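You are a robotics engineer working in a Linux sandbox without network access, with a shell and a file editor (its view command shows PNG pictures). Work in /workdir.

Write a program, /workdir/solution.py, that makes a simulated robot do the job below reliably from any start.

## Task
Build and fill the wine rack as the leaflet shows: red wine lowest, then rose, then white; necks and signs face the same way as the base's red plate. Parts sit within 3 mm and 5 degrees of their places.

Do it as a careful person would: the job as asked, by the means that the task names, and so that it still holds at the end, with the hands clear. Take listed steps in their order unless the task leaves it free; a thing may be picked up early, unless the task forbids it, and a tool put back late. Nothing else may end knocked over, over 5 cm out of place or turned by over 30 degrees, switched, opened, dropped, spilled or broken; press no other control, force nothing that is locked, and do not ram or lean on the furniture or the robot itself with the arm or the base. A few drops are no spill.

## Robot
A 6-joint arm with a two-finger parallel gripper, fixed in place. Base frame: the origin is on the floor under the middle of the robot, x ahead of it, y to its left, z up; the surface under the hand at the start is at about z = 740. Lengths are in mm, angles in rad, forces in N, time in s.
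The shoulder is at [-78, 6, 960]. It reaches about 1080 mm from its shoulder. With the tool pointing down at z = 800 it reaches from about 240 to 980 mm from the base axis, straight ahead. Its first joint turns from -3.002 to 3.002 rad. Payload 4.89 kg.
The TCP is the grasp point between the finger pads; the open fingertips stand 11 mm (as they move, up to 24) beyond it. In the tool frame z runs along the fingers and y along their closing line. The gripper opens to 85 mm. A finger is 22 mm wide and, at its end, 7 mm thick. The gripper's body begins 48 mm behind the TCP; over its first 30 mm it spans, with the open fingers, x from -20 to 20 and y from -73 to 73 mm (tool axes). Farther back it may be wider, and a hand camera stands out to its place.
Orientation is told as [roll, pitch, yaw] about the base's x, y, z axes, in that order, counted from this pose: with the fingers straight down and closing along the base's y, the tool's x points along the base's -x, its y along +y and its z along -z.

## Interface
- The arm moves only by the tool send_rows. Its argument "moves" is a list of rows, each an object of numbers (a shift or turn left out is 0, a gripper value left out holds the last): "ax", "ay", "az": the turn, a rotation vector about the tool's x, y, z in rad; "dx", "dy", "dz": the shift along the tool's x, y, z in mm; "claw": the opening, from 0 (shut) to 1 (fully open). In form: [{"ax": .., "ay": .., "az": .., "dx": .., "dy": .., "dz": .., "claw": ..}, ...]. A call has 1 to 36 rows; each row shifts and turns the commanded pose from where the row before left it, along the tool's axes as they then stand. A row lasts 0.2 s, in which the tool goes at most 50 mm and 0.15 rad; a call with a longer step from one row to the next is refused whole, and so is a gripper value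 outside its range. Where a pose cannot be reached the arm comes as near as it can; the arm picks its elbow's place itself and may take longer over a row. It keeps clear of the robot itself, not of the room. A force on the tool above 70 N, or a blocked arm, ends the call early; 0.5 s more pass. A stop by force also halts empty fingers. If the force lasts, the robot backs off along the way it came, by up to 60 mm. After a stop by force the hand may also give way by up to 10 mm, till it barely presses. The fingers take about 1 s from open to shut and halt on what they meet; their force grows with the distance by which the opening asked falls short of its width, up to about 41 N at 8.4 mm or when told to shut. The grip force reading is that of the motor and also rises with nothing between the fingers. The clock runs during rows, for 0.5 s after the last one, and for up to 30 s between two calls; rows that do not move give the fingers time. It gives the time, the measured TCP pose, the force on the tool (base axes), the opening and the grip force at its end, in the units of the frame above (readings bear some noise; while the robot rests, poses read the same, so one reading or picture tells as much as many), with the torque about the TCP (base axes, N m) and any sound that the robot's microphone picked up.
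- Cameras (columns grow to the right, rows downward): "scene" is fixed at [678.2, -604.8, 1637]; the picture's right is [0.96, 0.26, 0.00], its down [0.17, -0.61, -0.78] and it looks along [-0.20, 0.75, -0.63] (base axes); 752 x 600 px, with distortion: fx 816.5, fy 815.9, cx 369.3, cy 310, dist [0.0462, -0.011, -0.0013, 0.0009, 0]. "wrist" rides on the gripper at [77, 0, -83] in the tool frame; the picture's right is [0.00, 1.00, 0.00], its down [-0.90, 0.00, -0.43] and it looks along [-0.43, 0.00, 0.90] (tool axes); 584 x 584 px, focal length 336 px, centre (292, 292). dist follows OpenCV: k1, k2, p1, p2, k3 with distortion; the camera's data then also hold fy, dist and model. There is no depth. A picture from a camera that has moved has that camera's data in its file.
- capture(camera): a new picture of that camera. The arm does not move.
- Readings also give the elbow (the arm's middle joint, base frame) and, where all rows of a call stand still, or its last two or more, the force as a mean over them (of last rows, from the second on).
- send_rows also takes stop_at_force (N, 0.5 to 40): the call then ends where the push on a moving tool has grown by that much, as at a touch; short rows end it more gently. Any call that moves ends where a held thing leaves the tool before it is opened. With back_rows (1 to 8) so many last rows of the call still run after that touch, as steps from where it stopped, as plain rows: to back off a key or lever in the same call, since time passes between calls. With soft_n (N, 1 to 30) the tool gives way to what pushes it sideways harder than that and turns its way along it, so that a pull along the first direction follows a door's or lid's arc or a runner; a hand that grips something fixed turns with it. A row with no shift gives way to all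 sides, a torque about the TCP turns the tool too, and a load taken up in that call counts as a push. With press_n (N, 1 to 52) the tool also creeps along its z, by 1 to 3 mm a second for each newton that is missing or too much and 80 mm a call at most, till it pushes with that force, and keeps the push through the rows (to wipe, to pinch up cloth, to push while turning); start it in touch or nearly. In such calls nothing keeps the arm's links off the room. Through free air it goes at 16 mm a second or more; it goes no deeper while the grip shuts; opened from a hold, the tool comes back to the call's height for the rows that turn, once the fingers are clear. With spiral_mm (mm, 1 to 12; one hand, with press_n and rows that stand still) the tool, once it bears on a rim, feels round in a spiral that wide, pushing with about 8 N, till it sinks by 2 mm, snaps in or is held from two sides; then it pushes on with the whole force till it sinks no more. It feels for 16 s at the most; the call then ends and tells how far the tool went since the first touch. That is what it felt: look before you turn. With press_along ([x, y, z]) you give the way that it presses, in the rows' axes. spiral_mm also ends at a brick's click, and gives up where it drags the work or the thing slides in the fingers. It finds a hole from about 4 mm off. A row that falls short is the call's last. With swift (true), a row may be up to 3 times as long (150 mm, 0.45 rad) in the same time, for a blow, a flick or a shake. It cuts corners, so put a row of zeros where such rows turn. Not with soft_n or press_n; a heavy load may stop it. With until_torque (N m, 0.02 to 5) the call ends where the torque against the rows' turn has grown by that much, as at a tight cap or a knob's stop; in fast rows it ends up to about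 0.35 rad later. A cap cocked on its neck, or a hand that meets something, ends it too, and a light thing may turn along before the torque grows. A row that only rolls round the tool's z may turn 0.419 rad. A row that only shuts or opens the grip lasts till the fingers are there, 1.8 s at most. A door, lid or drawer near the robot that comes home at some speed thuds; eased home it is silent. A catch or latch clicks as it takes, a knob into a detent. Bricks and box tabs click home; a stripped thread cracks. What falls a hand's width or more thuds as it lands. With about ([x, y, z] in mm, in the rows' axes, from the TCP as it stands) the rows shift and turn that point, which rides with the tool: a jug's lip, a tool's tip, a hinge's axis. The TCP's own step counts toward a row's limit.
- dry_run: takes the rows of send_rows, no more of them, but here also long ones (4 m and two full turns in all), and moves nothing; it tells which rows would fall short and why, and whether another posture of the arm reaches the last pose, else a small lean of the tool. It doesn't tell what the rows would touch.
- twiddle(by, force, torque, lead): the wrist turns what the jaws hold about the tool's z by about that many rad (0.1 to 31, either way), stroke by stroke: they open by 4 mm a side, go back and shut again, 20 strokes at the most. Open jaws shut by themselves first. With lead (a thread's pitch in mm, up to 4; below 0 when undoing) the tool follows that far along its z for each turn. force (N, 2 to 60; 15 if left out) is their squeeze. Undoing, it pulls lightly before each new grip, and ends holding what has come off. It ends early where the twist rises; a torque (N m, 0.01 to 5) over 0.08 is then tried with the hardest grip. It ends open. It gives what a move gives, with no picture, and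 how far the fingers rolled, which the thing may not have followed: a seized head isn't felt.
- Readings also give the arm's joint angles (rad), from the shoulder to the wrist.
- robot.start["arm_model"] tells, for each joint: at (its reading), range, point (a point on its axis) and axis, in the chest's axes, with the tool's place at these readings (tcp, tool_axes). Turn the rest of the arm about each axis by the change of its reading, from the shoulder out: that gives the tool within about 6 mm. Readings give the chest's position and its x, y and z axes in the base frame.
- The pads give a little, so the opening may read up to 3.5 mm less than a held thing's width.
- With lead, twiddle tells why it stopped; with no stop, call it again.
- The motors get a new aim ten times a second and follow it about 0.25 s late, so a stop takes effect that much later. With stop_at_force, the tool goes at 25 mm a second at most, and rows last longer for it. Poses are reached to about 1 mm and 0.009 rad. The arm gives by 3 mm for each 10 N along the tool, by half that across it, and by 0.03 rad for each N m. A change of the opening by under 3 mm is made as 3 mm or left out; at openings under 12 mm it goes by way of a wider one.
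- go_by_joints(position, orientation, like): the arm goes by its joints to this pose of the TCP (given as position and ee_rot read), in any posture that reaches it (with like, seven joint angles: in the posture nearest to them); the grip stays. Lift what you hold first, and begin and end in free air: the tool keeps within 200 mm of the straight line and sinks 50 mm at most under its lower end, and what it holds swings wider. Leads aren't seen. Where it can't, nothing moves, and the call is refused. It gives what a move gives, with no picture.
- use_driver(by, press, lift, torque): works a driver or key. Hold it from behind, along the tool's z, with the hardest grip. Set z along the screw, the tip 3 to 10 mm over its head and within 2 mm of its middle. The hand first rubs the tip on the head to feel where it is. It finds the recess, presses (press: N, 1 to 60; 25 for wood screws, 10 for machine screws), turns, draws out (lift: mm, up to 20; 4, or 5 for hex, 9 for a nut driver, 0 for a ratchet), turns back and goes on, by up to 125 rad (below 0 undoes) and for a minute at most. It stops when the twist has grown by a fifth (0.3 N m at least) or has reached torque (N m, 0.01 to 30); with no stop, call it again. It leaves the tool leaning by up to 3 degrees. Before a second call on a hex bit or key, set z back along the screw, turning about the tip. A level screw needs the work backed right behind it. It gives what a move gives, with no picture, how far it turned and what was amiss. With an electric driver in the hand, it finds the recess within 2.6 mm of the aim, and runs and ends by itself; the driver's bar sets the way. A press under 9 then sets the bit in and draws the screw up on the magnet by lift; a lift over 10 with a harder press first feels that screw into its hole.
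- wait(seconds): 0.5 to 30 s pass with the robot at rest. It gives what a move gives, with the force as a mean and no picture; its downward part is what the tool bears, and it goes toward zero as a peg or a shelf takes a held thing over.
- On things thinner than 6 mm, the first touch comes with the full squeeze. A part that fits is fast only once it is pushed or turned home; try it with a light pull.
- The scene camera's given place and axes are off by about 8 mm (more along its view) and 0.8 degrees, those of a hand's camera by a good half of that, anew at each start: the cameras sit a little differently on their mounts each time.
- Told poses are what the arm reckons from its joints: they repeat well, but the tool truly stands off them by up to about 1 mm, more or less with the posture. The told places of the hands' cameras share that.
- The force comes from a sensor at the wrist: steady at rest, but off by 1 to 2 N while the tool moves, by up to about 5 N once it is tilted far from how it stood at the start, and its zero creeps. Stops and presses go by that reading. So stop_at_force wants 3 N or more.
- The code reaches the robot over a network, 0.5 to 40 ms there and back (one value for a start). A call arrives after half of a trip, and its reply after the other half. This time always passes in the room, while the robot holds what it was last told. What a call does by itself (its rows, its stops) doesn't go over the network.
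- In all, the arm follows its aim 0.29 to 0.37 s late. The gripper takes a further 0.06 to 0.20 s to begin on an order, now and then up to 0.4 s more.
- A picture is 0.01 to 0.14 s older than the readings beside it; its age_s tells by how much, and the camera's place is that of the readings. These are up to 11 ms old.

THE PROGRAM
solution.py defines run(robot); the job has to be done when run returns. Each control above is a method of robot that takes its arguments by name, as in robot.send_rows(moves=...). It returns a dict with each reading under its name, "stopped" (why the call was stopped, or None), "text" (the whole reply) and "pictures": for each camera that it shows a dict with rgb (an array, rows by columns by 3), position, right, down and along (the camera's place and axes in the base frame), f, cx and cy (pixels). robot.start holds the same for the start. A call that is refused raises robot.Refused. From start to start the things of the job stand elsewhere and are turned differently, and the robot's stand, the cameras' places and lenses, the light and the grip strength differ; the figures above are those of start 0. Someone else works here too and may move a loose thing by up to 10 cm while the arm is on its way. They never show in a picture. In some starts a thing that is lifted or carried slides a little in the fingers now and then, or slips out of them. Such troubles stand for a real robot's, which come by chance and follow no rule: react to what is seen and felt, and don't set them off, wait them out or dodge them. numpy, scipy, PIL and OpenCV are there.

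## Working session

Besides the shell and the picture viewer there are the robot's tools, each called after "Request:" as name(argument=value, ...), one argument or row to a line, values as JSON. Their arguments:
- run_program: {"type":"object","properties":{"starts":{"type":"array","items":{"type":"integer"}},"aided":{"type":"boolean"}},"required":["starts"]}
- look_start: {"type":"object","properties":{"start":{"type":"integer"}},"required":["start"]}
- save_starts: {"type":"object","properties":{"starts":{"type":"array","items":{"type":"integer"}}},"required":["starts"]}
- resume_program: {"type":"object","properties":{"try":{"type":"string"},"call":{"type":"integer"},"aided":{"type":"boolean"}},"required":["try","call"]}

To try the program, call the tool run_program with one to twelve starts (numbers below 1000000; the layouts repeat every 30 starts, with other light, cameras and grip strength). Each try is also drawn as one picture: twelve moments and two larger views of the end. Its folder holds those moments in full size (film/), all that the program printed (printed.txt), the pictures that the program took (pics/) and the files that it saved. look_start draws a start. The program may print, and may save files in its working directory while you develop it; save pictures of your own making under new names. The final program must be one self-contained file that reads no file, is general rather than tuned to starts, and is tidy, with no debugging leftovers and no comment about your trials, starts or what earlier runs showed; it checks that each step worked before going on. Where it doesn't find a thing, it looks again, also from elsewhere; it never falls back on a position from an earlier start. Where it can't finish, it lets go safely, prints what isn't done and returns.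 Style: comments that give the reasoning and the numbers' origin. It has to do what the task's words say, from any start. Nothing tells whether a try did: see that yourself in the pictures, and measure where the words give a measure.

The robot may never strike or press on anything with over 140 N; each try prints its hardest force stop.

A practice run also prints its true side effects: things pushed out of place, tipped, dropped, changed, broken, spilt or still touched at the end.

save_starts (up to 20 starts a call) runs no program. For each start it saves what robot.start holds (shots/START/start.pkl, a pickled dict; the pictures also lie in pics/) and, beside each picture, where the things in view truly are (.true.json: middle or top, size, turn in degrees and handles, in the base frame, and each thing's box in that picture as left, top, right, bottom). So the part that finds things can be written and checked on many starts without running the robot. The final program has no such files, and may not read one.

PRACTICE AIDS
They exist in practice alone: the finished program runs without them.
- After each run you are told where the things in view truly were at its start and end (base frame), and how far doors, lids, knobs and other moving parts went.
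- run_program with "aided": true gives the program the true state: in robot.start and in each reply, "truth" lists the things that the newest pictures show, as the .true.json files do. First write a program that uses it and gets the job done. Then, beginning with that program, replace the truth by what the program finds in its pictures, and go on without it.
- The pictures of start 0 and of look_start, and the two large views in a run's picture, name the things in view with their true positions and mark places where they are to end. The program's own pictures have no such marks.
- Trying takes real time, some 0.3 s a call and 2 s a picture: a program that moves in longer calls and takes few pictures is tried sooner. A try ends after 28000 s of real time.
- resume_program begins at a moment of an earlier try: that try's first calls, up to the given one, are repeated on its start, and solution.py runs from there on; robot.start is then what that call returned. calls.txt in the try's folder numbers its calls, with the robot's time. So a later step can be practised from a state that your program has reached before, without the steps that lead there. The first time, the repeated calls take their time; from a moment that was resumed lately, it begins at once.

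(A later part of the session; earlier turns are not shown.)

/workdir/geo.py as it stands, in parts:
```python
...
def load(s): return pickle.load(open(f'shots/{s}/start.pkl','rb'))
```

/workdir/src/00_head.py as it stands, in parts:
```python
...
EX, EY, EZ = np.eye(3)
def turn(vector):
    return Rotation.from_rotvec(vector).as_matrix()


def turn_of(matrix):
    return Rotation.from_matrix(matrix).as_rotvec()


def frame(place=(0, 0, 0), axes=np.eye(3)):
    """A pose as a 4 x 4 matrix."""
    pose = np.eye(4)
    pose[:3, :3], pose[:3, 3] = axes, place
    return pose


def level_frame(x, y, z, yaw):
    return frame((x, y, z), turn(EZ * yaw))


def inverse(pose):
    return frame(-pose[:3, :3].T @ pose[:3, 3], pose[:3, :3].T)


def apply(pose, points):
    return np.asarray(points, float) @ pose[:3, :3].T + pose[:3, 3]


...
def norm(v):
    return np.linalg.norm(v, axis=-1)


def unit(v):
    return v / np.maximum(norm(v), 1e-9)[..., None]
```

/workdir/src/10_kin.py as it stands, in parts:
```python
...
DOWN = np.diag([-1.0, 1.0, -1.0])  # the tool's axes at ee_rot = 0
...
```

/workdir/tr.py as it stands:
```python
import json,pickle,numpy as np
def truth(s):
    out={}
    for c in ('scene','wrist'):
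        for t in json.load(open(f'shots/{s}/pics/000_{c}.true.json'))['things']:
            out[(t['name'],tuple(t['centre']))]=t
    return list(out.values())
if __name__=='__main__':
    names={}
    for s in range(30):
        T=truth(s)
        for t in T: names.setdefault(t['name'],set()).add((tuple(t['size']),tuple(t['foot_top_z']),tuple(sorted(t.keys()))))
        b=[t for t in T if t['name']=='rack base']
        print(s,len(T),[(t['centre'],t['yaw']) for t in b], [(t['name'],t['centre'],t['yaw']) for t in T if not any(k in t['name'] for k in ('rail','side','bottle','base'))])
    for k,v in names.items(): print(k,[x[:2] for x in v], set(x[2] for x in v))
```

```bash
cd /workdir
cat > t1.py <<'E'
import pickle,glob
exec(open('src/00_head.py').read()+open('src/10_kin.py').read())
np.set_printoptions(precision=4,suppress=True,linewidth=200)
for d in sorted(glob.glob('runs/009_*')):
    S=pickle.load(open(d+'/shots.pkl','rb')); M=[]
    for c,r in S:
        T=frame(r['position'],Rotation.from_euler('xyz',r['ee_rot']).as_matrix()@DOWN)
        C=frame(c['position'],np.array([c['right'],c['down'],c['along']]).T)
        m=inverse(T)@C; M.append([*m[:3,3],*m[:3,0],*m[:3,2]])
    print(d,np.mean(M,0),np.std(M,0)[[0,1,2,3,5,7]])
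S=pickle.load(open('runs/009_start34/shots.pkl','rb'))
ims=[c['rgb'][:,:,::-1] for c,r in S][:12]
cv2.imwrite('v/a.png',cv2.resize(np.vstack([np.hstack(ims[i:i+4]) for i in (0,4,8)]),None,fx=.8,fy=.8,interpolation=cv2.INTER_AREA))
E
python3 t1.py
```

```text
runs/009_start30 [ 78.0025  -0.7102 -82.7372  -0.0006   1.       0.      -0.4303  -0.0002   0.9027] [0.1415 0.1318 0.1409 0.0006 0.0008 0.0007]
runs/009_start31 [ 77.9012  -0.7265 -82.7176   0.0013   1.       0.      -0.4305   0.0005   0.9026] [0.1566 0.155  0.1763 0.0005 0.0007 0.0007]
runs/009_start34 [ 77.9445  -0.7481 -82.6652  -0.0002   1.      -0.      -0.4303  -0.       0.9027] [0.2143 0.1776 0.1448 0.0007 0.0005 0.0006]
runs/009_start40 [ 77.974   -0.6955 -82.8118  -0.       1.      -0.0001  -0.4303   0.0001   0.9027] [0.1954 0.1994 0.1514 0.0006 0.0009 0.0009]
runs/009_start42 [ 77.96    -0.6437 -82.7943  -0.0014   1.       0.0001  -0.4309  -0.0007   0.9024] [0.1131 0.1399 0.1003 0.0006 0.001  0.0009]
runs/009_start43 [ 77.9607  -0.682  -82.7728  -0.0017   1.      -0.      -0.4304  -0.0007   0.9027] [0.2015 0.1756 0.142  0.0006 0.0016 0.0015]
runs/009_start46 [ 77.8863  -0.6729 -82.7971   0.0016   1.      -0.      -0.4301   0.0007   0.9028] [0.1425 0.1307 0.1386 0.0006 0.001  0.001 ]
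runs/009_start49 [ 77.9187  -0.6361 -82.8208  -0.0006   1.       0.0002  -0.4303  -0.0005   0.9027] [0.1637 0.0959 0.1497 0.0006 0.001  0.0009]
runs/009_start54 [ 77.9303  -0.7666 -82.7226  -0.0007   1.      -0.0003  -0.4301   0.       0.9028] [0.1454 0.1595 0.2136 0.0006 0.0009 0.0009]
runs/009_start59 [ 77.9785  -0.6598 -82.7858  -0.0011   1.      -0.0001  -0.4306  -0.0004   0.9026] [0.1784 0.2005 0.1385 0.0005 0.0013 0.0012]
```

View /workdir/v/a.png

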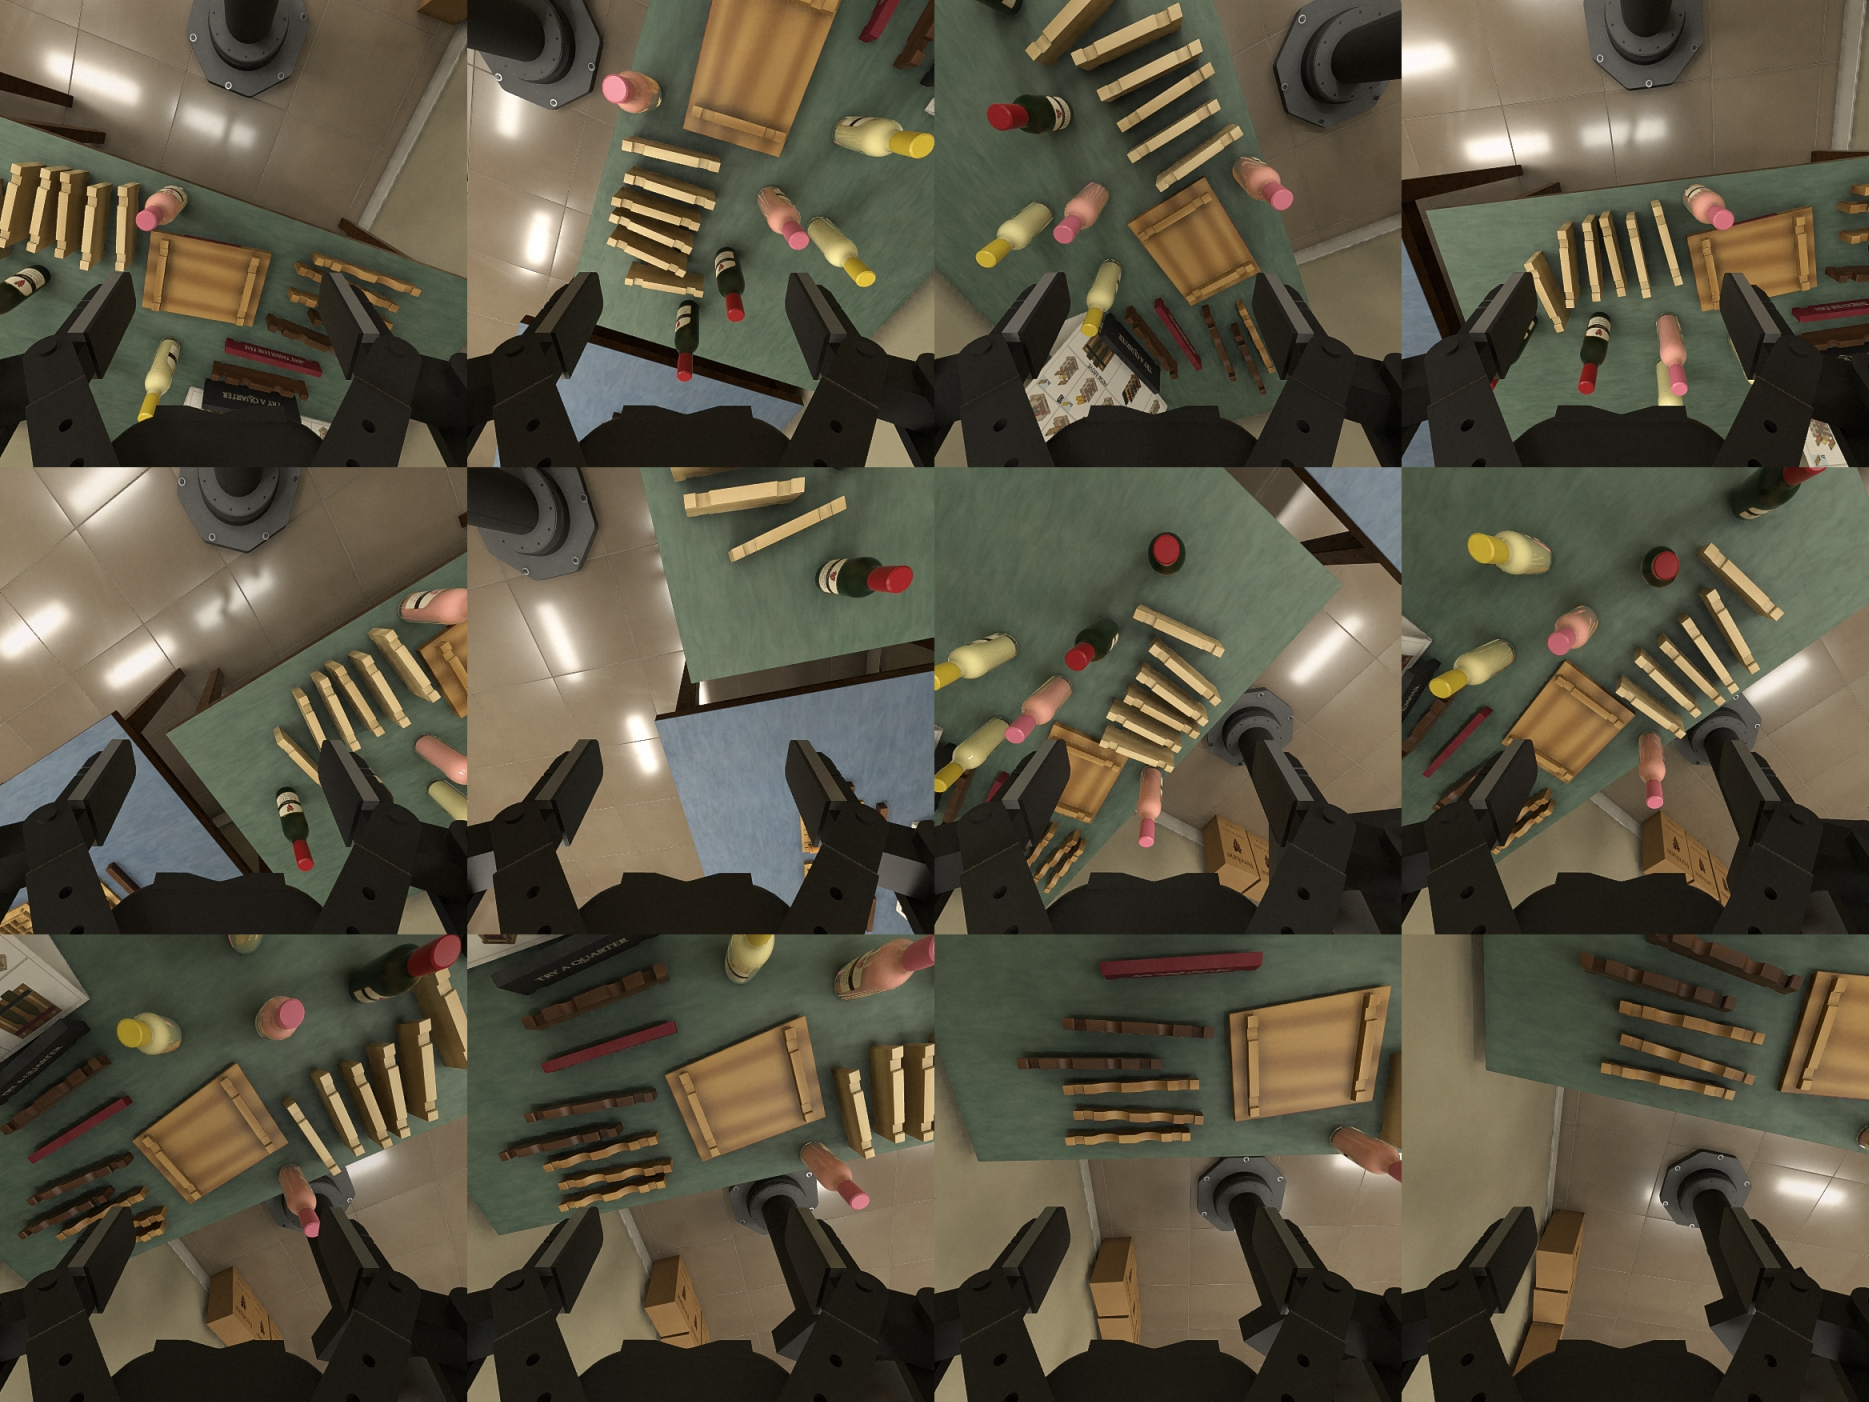

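```bash
cd /workdir; cat > src/20_parts.py <<'E'
# ---------------------------------------------------------------- the parts

# Sizes were measured in rectified side views. A part's origin is the middle of
# its underside; x runs along it, y through its thickness and z up.
THICK = 16.0
NOTCH_HALF, NOTCH_DEEP, CHAMFER = 8.6, 6.0, 2.0
BOARD_X, RAIL_Y, CRADLE_X = 92.0, 55.0, 40.0  # where boards, rails and bottles lie in the rack
BOTTLE_R, CAP_R, BOTTLE_LENGTH, CAP_FROM, SHOULDER_FROM = 26.0, 14.0, 188.0, 148.0, 115.0
BOTTLE_SIDE = np.array([(0, BOTTLE_R), (SHOULDER_FROM, BOTTLE_R), (130, 22), (142, CAP_R),
                        (BOTTLE_LENGTH, CAP_R)])


def notch(x, mouth, floor):
    """Outline of a chamfered notch, from left to right."""
    lead = mouth + np.sign(floor - mouth) * CHAMFER
    half = [(NOTCH_HALF + CHAMFER, mouth), (NOTCH_HALF + 1e-3, lead), (NOTCH_HALF, floor)]
    return [(x - d, z) for d, z in half] + [(x + d, z) for d, z in half[::-1]]


def cradle(half):
    return [(CRADLE_X - d, z) for d, z in half[::-1]] + [(CRADLE_X + d, z) for d, z in half]


def mirrored(half):
    return np.array([(-x, z) for x, z in half[::-1]] + half, float)


class Prism:
    """A slab cut to an upper and a lower outline (each given for x > 0)."""

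    def __init__(self, upper, lower, thick=THICK, pose=np.eye(4)):
        self.upper, self.lower, self.pose = mirrored(upper), mirrored(lower), pose
        self.low = np.array([self.lower[0, 0], -thick / 2, self.lower[:, 1].min()])
        self.high = np.array([self.lower[-1, 0], thick / 2, self.upper[:, 1].max()])
        ring = np.vstack([self.lower, self.upper[::-1]])
        ring = np.c_[ring[:, 0], np.zeros(len(ring)), ring[:, 1]]
        after = np.roll(ring, -1, 0)
        outward = unit(np.cross(EY, after - ring))
        edges = []  # each as two ends and the normals of its two faces
        for a, b, face, before in zip(ring, after, outward, np.roll(outward, 1, 0)):
            side = EY * thick / 2
            edges += [(a + side, b + side, face, EY), (a - side, b - side, face, -EY)]
            if face @ before < 0.8:  # a flatter crease does not show
                edges.append((a - side, a + side, face, before))
        self.edges = np.array(edges) @ pose[:3, :3].T
        self.edges[:, :2] += pose[:3, 3]

    def hides(self, eye, points, grown):
        """Which of the points lie behind this slab (all in the part's axes)."""
        into = inverse(self.pose)
        eye, way = apply(into, eye), apply(into, points) - apply(into, eye)
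        way[np.abs(way) < 1e-9] = 1e-9
        cuts = np.array([(self.low - grown - eye) / way, (self.high + grown - eye) / way])
        enter, leave = np.maximum(cuts.min(0).max(1), 0), np.minimum(cuts.max(0).min(1), 1)
        hidden = enter < leave
        steps = enter[hidden, None] + (leave - enter)[hidden, None] * np.linspace(0, 1, 16)
        x = eye[0] + steps * way[hidden, :1]
        z = eye[2] + steps * way[hidden, 2:]
        under = np.minimum(np.interp(x - grown, *self.upper.T), np.interp(x + grown, *self.upper.T))
        over = np.maximum(np.interp(x - grown, *self.lower.T), np.interp(x + grown, *self.lower.T))
        hidden[hidden] = ((z < under + grown) & (z > over - grown)).any(1)
        return hidden


def bar(half, height, notch_x, top):
    return [Prism(top + [(half, height)], notch(notch_x, 0, NOTCH_DEEP) + [(half, 0)])]


PLATE = 18.0  # the base's plate, without its two cleats
PRISMS = {
    "oak rail": bar(118, 36, BOARD_X, cradle([(5.5, 22), (15.5, 27), (23, 36)]) + notch(BOARD_X, 36, 30)),
    "dark rail": bar(118, 44, BOARD_X, cradle([(3.7, 34), (10, 37.5), (13.7, 44)]) + notch(BOARD_X, 44, 30)),
    "side board": bar(81, 66, RAIL_Y, notch(RAIL_Y, 66, 60)),
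    "red sign": bar(118, 34, BOARD_X, []),
    "black sign": bar(118, 76, BOARD_X, []),
    "base": [Prism([(125, PLATE)], [(125, 0)], 180)] + [
        Prism(notch(RAIL_Y, 36, 30) + [(81, 36)], [(81, PLATE)], pose=level_frame(x, 0, 0, np.pi / 2))
        for x in (-BOARD_X, BOARD_X)],
}
WINES = ("red wine", "rose wine", "white wine")


class Thing:
    """A part of the job, with the pose in which it was last seen."""

    def __init__(self, kind, pose):
        self.kind, self.pose = kind, pose
        self.is_bottle = kind in WINES
        if self.is_bottle:
            self.low = np.array([-BOTTLE_R, -BOTTLE_R, 0])
            self.high = np.array([BOTTLE_R, BOTTLE_R, BOTTLE_LENGTH])
        else:
            self.low, self.high = PRISMS[kind][0].low, PRISMS[kind][0].high.copy()
            self.high[2] = PRISMS[kind][-1].high[2]

    @property
    def middle(self):
        return apply(self.pose, (self.low + self.high) / 2)

    def corners(self):
        return apply(self.pose, list(itertools.product(*zip(self.low, self.high))))

    def distance(self, points):
        """How far the points are outside of it; below zero inside."""
        p = apply(inverse(self.pose), points)
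        if self.is_bottle:
            out = np.stack([norm(p[..., :2]) - np.interp(p[..., 2], *BOTTLE_SIDE.T),
                            np.abs(p[..., 2] - BOTTLE_LENGTH / 2) - BOTTLE_LENGTH / 2], -1)
        else:
            out = np.maximum(self.low - p, p - self.high)
        return norm(np.maximum(out, 0)) + np.minimum(out.max(-1), 0)

    def hides(self, eye, points, grown):
        """Which points the thing, grown by so much, hides from the eye."""
        way = unit(points - eye)
        along = way @ (self.middle - eye)
        near = norm(self.middle - eye - way * along[:, None]) < norm(self.high - self.low) / 2 + 5
        hidden = np.zeros(len(points), bool)
        if not near.any():
            return hidden
        if self.is_bottle:
            reach = np.minimum(along[near, None] + np.linspace(-100, 100, 41), norm(points[near] - eye)[:, None])
            hidden[near] = (self.distance(eye + way[near, None] * reach[..., None]) < grown).any(1)
        else:
            into = inverse(self.pose)
            for prism in PRISMS[self.kind]:
                hidden[near] |= prism.hides(apply(into, eye), apply(into, points[near]), grown)
        return hidden

    def outline(self, eye, pitch):
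        """Points on the edges that face the eye, `pitch` rad apart, and their directions."""
        eye = apply(inverse(self.pose), eye)
        if self.is_bottle:
            ends = bottle_edges(eye)
        else:
            edges = np.vstack([prism.edges for prism in PRISMS[self.kind]])
            facing = np.einsum("ijk,ik->ij", edges[:, 2:], eye - edges[:, 0]) > 0
            ends = edges[facing.any(1), :2]
        span = ends[:, 1] - ends[:, 0]
        count = np.round(norm(span) / (pitch * norm(ends.mean(1) - eye))).astype(int)
        edge = np.repeat(np.arange(len(ends)), count)
        share = (np.arange(len(edge)) - (np.cumsum(count) - count)[edge] + 0.5) / count[edge]
        points = ends[edge, 0] + span[edge] * share[:, None]
        return apply(self.pose, points), unit(span[edge]) @ self.pose[:3, :3].T


def bottle_edges(eye):
    """The contours of body and cap and their rims, as short lines in the bottle's axes."""
    toward, far = np.arctan2(eye[1], eye[0]), np.hypot(eye[0], eye[1])

    def at(radius, angle, z):
        return radius * np.cos(toward + angle), radius * np.sin(toward + angle), z

    lines = []
    for radius, z0, z1 in ((BOTTLE_R, 6, SHOULDER_FROM - 3), (CAP_R, CAP_FROM + 1, BOTTLE_LENGTH - 2)):
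        if far > radius + 2:
            edge = np.arccos(radius / far)
            lines += [(at(radius, a, z0), at(radius, a, z1)) for a in (-edge, edge)]
    # The foot's and the top's rim are rounded, so their contour lies a little inside.
    for radius, z in ((BOTTLE_R - 1, 1), (CAP_R, CAP_FROM), (CAP_R - 0.4, BOTTLE_LENGTH - 0.4)):
        angles = np.linspace(-np.pi, np.pi, 13)
        lines += [(at(radius * 1.03, a, z), at(radius * 1.03, b, z)) for a, b in zip(angles, angles[1:])]
    return np.array(lines)


E
cat > src/30_view.py <<'E'
# ---------------------------------------------------------------- the hand and its camera

# The camera's pose in the tool frame, as the pictures' data give it.
MOUNT = frame((77.95, -0.7, -82.77), np.array([(0, 1, 0), (-0.9027, 0, -0.4303), (-0.4303, 0, 0.9027)]).T)
MOUNT[:3, :3] = turn(turn_of(MOUNT[:3, :3]))
MAX_OPENING = 85.0


def fingertip(opening):
    """How far the tips stand beyond the TCP: they swing on links 57.5 mm long."""
    return np.sqrt(57.5 ** 2 - (opening / 2 - 5.5) ** 2) - 33.0


def hand_boxes(opening):
    """The gripper as boxes (low and high corner in the tool frame), from side views of it."""
    tip, w = fingertip(opening), opening / 2
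    finger = [((-11, w, tip - 20), (11, w + 8, tip)),
              ((-11, w, tip - 38), (11, w + 13, tip - 20)),
              ((-14, w + 1, tip - 48), (14, w + 22, tip - 38)),
              ((-14, w + 2, tip - 60), (14, w + 33, tip - 44)),
              ((-20, max(w - 15, 8), tip - 70), (20, w + 14, tip - 50)),
              ((-20, 8, -105), (20, max(w + 33, 62), tip - 62))]
    other = [((a[0], -b[1], a[2]), (b[0], -a[1], b[2])) for a, b in finger]
    body = [((-18, -36, -100), (18, 36, -63)),  # palm
            ((-58, -17, -130), (-28, 17, -80))]  # a box opposite the camera
    return np.array(finger + other + body, float)


class View:
    """A picture of the hand camera, with what is needed to measure in it."""

    def __init__(self, picture, opening, lens):
        self.lens = lens
        self.rgb = picture["rgb"].astype(np.float32)
        self.smooth = cv2.GaussianBlur(self.rgb, (0, 0), 0.8)
        self.f, self.centre = picture["f"], np.array([picture["cx"], picture["cy"]]) - 0.5
        axes = np.array([picture["right"], picture["down"], picture["along"]]).T
        self.told = frame(picture["position"], turn(turn_of(axes)))
        self.tool = self.told @ inverse(MOUNT)
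        self.sway = np.eye(4)  # this one posture's share of the arm's error
        self.opening = opening
        self.mask_hand()

    @property
    def pose(self):
        return self.told @ self.lens.offset @ self.sway

    @property
    def eye(self):
        return self.pose[:3, 3]

    def mask_hand(self):
        """Marks the pixels that the gripper leaves free."""
        free = np.ones(self.rgb.shape[:2], np.uint8)
        pad = self.lens.doubt
        for low, high in hand_boxes(self.opening):
            corners = apply(self.tool, list(itertools.product(*zip(low - pad, high + pad))))
            local = apply(inverse(self.pose), corners)
            pixels = local[:, :2] / np.maximum(local[:, 2:], 5) * self.f + self.centre
            cv2.fillConvexPoly(free, cv2.convexHull(pixels.round().astype(np.int32)), 0)
        free[[0, 1, -2, -1]] = 0
        free[:, [0, 1, -2, -1]] = 0
        self.free = free

    def pixels(self, points):
        local = apply(inverse(self.pose), points)
        ahead = local[..., 2:] > 10
        return np.where(ahead, local[..., :2] / np.maximum(local[..., 2:], 10) * self.f + self.centre, -1e4)

    def rays(self, pixels):
        flat = (np.asarray(pixels, float) - self.centre) / self.f
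        return np.concatenate([flat, np.ones(flat.shape[:-1] + (1,))], -1) @ self.pose[:3, :3].T

    def on_plane(self, pixels, z):
        rays = self.rays(pixels)
        return self.eye + rays * ((z - self.eye[2]) / np.minimum(rays[..., 2], -1e-3))[..., None]

    def sample(self, image, pixels):
        """The image's values at these pixels; 0 outside of it."""
        if not pixels.size:
            return np.zeros(pixels.shape[:-1] + image.shape[2:], image.dtype)
        grid = pixels.reshape(len(pixels), -1, 2).astype(np.float32)
        return cv2.remap(image, grid, None, cv2.INTER_LINEAR).reshape(pixels.shape[:-1] + image.shape[2:])

    def sees(self, points, blockers=(), grown=1.5):
        """Which points lie in the picture, behind neither the hand nor these things."""
        seen = self.sample(self.free, self.pixels(points)) > 0
        for thing in blockers:
            if seen.any():
                seen[seen] = ~thing.hides(self.eye, points[seen], grown)
        return seen


class Lens:
    """What is known about how the camera truly sits on its mount."""

    def __init__(self):
        self.offset = np.eye(4)
        self.doubt = 7.0  # mm by which the hand may show beside its expected place


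def twist_frame(twist):
    return frame(twist[:3], turn(twist[3:]))


def calibrate_by_features(lens, views):
    """First estimate of the mount: rays to the same feature must meet.

    The pictures are taken with the hand turned to different sides, which sets
    the mount's error apart from the features' unknown places.
    """
    sift = cv2.SIFT_create(contrastThreshold=0.015)
    found = [sift.detectAndCompute(cv2.cvtColor(v.rgb.astype(np.uint8), cv2.COLOR_RGB2GRAY), v.free)
             for v in views]
    pairs = []
    for i, j in itertools.combinations(range(len(views)), 2):
        if norm(views[i].eye - views[j].eye) > 400 or min(len(found[i][0]), len(found[j][0])) < 2:
            continue
        for best, second in cv2.BFMatcher().knnMatch(found[i][1], found[j][1], k=2):
            if best.distance < 0.75 * second.distance:
                pairs.append((i, j, *found[i][0][best.queryIdx].pt, *found[j][0][best.trainIdx].pt))
    if len(pairs) < 30:
        return
    pairs = np.array(pairs)
    told = np.array([v.told for v in views])
    sights = [(told[pairs[:, k].astype(int)],
               unit(np.c_[(pairs[:, 2 + 2 * k:4 + 2 * k] - views[0].centre) / views[0].f, np.ones(len(pairs))]))
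              for k in (0, 1)]

    def misses(twist):
        """By how many pixels each pair of rays misses, and how far away they pass."""
        (a, u), (b, v) = [((p @ twist_frame(twist))[:, :3, 3],
                           np.einsum("nij,nj->ni", (p @ twist_frame(twist))[:, :3, :3], ray)) for p, ray in sights]
        across = np.cross(u, v)
        depth = np.sum(np.cross(b - a, v) * across, 1) / np.maximum(norm(across) ** 2, 1e-9)
        return np.sum((b - a) * unit(across), 1) / np.maximum(depth, 100) * views[0].f, depth

    twist = np.zeros(6)
    for scale in (4.0, 1.5, 0.7):
        miss, depth = misses(twist)
        good = (np.abs(miss) < 5 * scale) & (depth > 200) & (depth < 1600)
        twist = least_squares(lambda t: np.r_[misses(t)[0][good], scale * t / MOUNT_SPREAD], twist,
                              loss="cauchy", f_scale=scale, x_scale=MOUNT_SPREAD).x
    lens.offset = twist_frame(twist)


MOUNT_SPREAD = np.array([3.0] * 3 + [0.006] * 3)  # per axis; the task gives about 5 mm and 0.5 degrees in all


E
cat > dev.py <<'E'
import pickle,glob,time,sys
exec(''.join(open(f).read() for f in sorted(glob.glob('/workdir/src/*.py'))))
np.set_printoptions(precision=3,suppress=True,linewidth=200)
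from tr import truth
NAMES={'rack base':'base','dark neck rail':'dark rail','oak bottle rail':'oak rail','pale side board':'side board','red wine quarter bottle':'red wine','rose wine quarter bottle':'rose wine','white wine quarter bottle':'white wine','price sign':'red sign'}
def true_things(s):
    return [Thing(NAMES[t['name']],level_frame(*t['centre'][:2],740,np.radians(t['yaw']))) for t in truth(s%30)]
def survey_views(d):
    lens=Lens(); return lens,[View(c,r['gripper_width'],lens) for c,r in pickle.load(open(d+'/shots.pkl','rb'))]
def draw(v,things,scale=2,others=None,mask=True,gain=1.3):
    im=cv2.resize(np.clip(v.rgb[:,:,::-1]*gain,0,255).astype('u1'),None,fx=scale,fy=scale,interpolation=cv2.INTER_CUBIC)
    for t in things:
        P,D=t.outline(v.eye,3/v.f)
        if not len(P): continue
        ok=v.sees(P,[o for o in (others or things) if o is not t],0)&~t.hides(v.eye,P+unit(v.eye-P)*1.5,-.3)
        for p in (v.pixels(P[ok])+.5)*scale-.5: cv2.circle(im,(int(p[0]*16),int(p[1]*16)),10,(255,255,0),-1,cv2.LINE_AA,4)
    if mask:
        cs,_=cv2.findContours(cv2.resize(v.free,None,fx=scale,fy=scale,interpolation=cv2.INTER_NEAREST),cv2.RETR_LIST,cv2.CHAIN_APPROX_NONE); cv2.drawContours(im,cs,-1,(0,0,255),1)
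    return im
def grid(ims,n,name='v/a.png'):
    ims=ims+[ims[0]*0]*(-len(ims)%n)
    cv2.imwrite(name,np.vstack([np.hstack(ims[i:i+n]) for i in range(0,len(ims),n)]))
E
cat > t1.py <<'E'
from dev import *
for d in sorted(glob.glob('runs/009_*')):
    lens,V=survey_views(d); t=time.time(); calibrate_by_features(lens,V)
    print(d,lens.offset[:3,3],turn_of(lens.offset[:3,:3])*1e3,time.time()-t)
    if d.endswith('34'):
        lens.doubt=1.5
        for v in V: v.mask_hand()
        grid([draw(V[i],true_things(4),1.5) for i in (0,2,7,9)],2)
E
python3 t1.py
```

```text
runs/009_start30 [ 1.229  4.458 -2.836] [ -1.002 -11.031  -5.524] 1.6344456672668457
runs/009_start31 [ 5.533  5.974 -9.576] [ 7.511 -0.276  5.772] 1.6590487957000732
runs/009_start34 [ 4.131  5.286 -5.661] [-1.406 -2.68  -3.426] 0.7420709133148193
runs/009_start40 [ 3.652 -0.169 -2.732] [-1.011 10.578  1.354] 1.004695177078247
runs/009_start42 [4.547 0.575 4.587] [-3.345  0.712 -1.762] 0.9640707969665527
runs/009_start43 [ 0.303  6.466 -0.678] [ 2.654 -0.333  0.891] 1.2512257099151611
runs/009_start46 [ 1.358 -0.733  1.554] [2.073 1.723 3.24 ] 1.1261553764343262
runs/009_start49 [ 2.923 -1.155  0.13 ] [6.342 1.677 0.198] 1.3769679069519043
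runs/009_start54 [-1.813  3.002 -0.719] [ 4.525  4.737 -3.929] 1.114372730255127
runs/009_start59 [-0.164  2.12  -0.24 ] [-3.769 -1.348 -0.814] 1.1355080604553223
```

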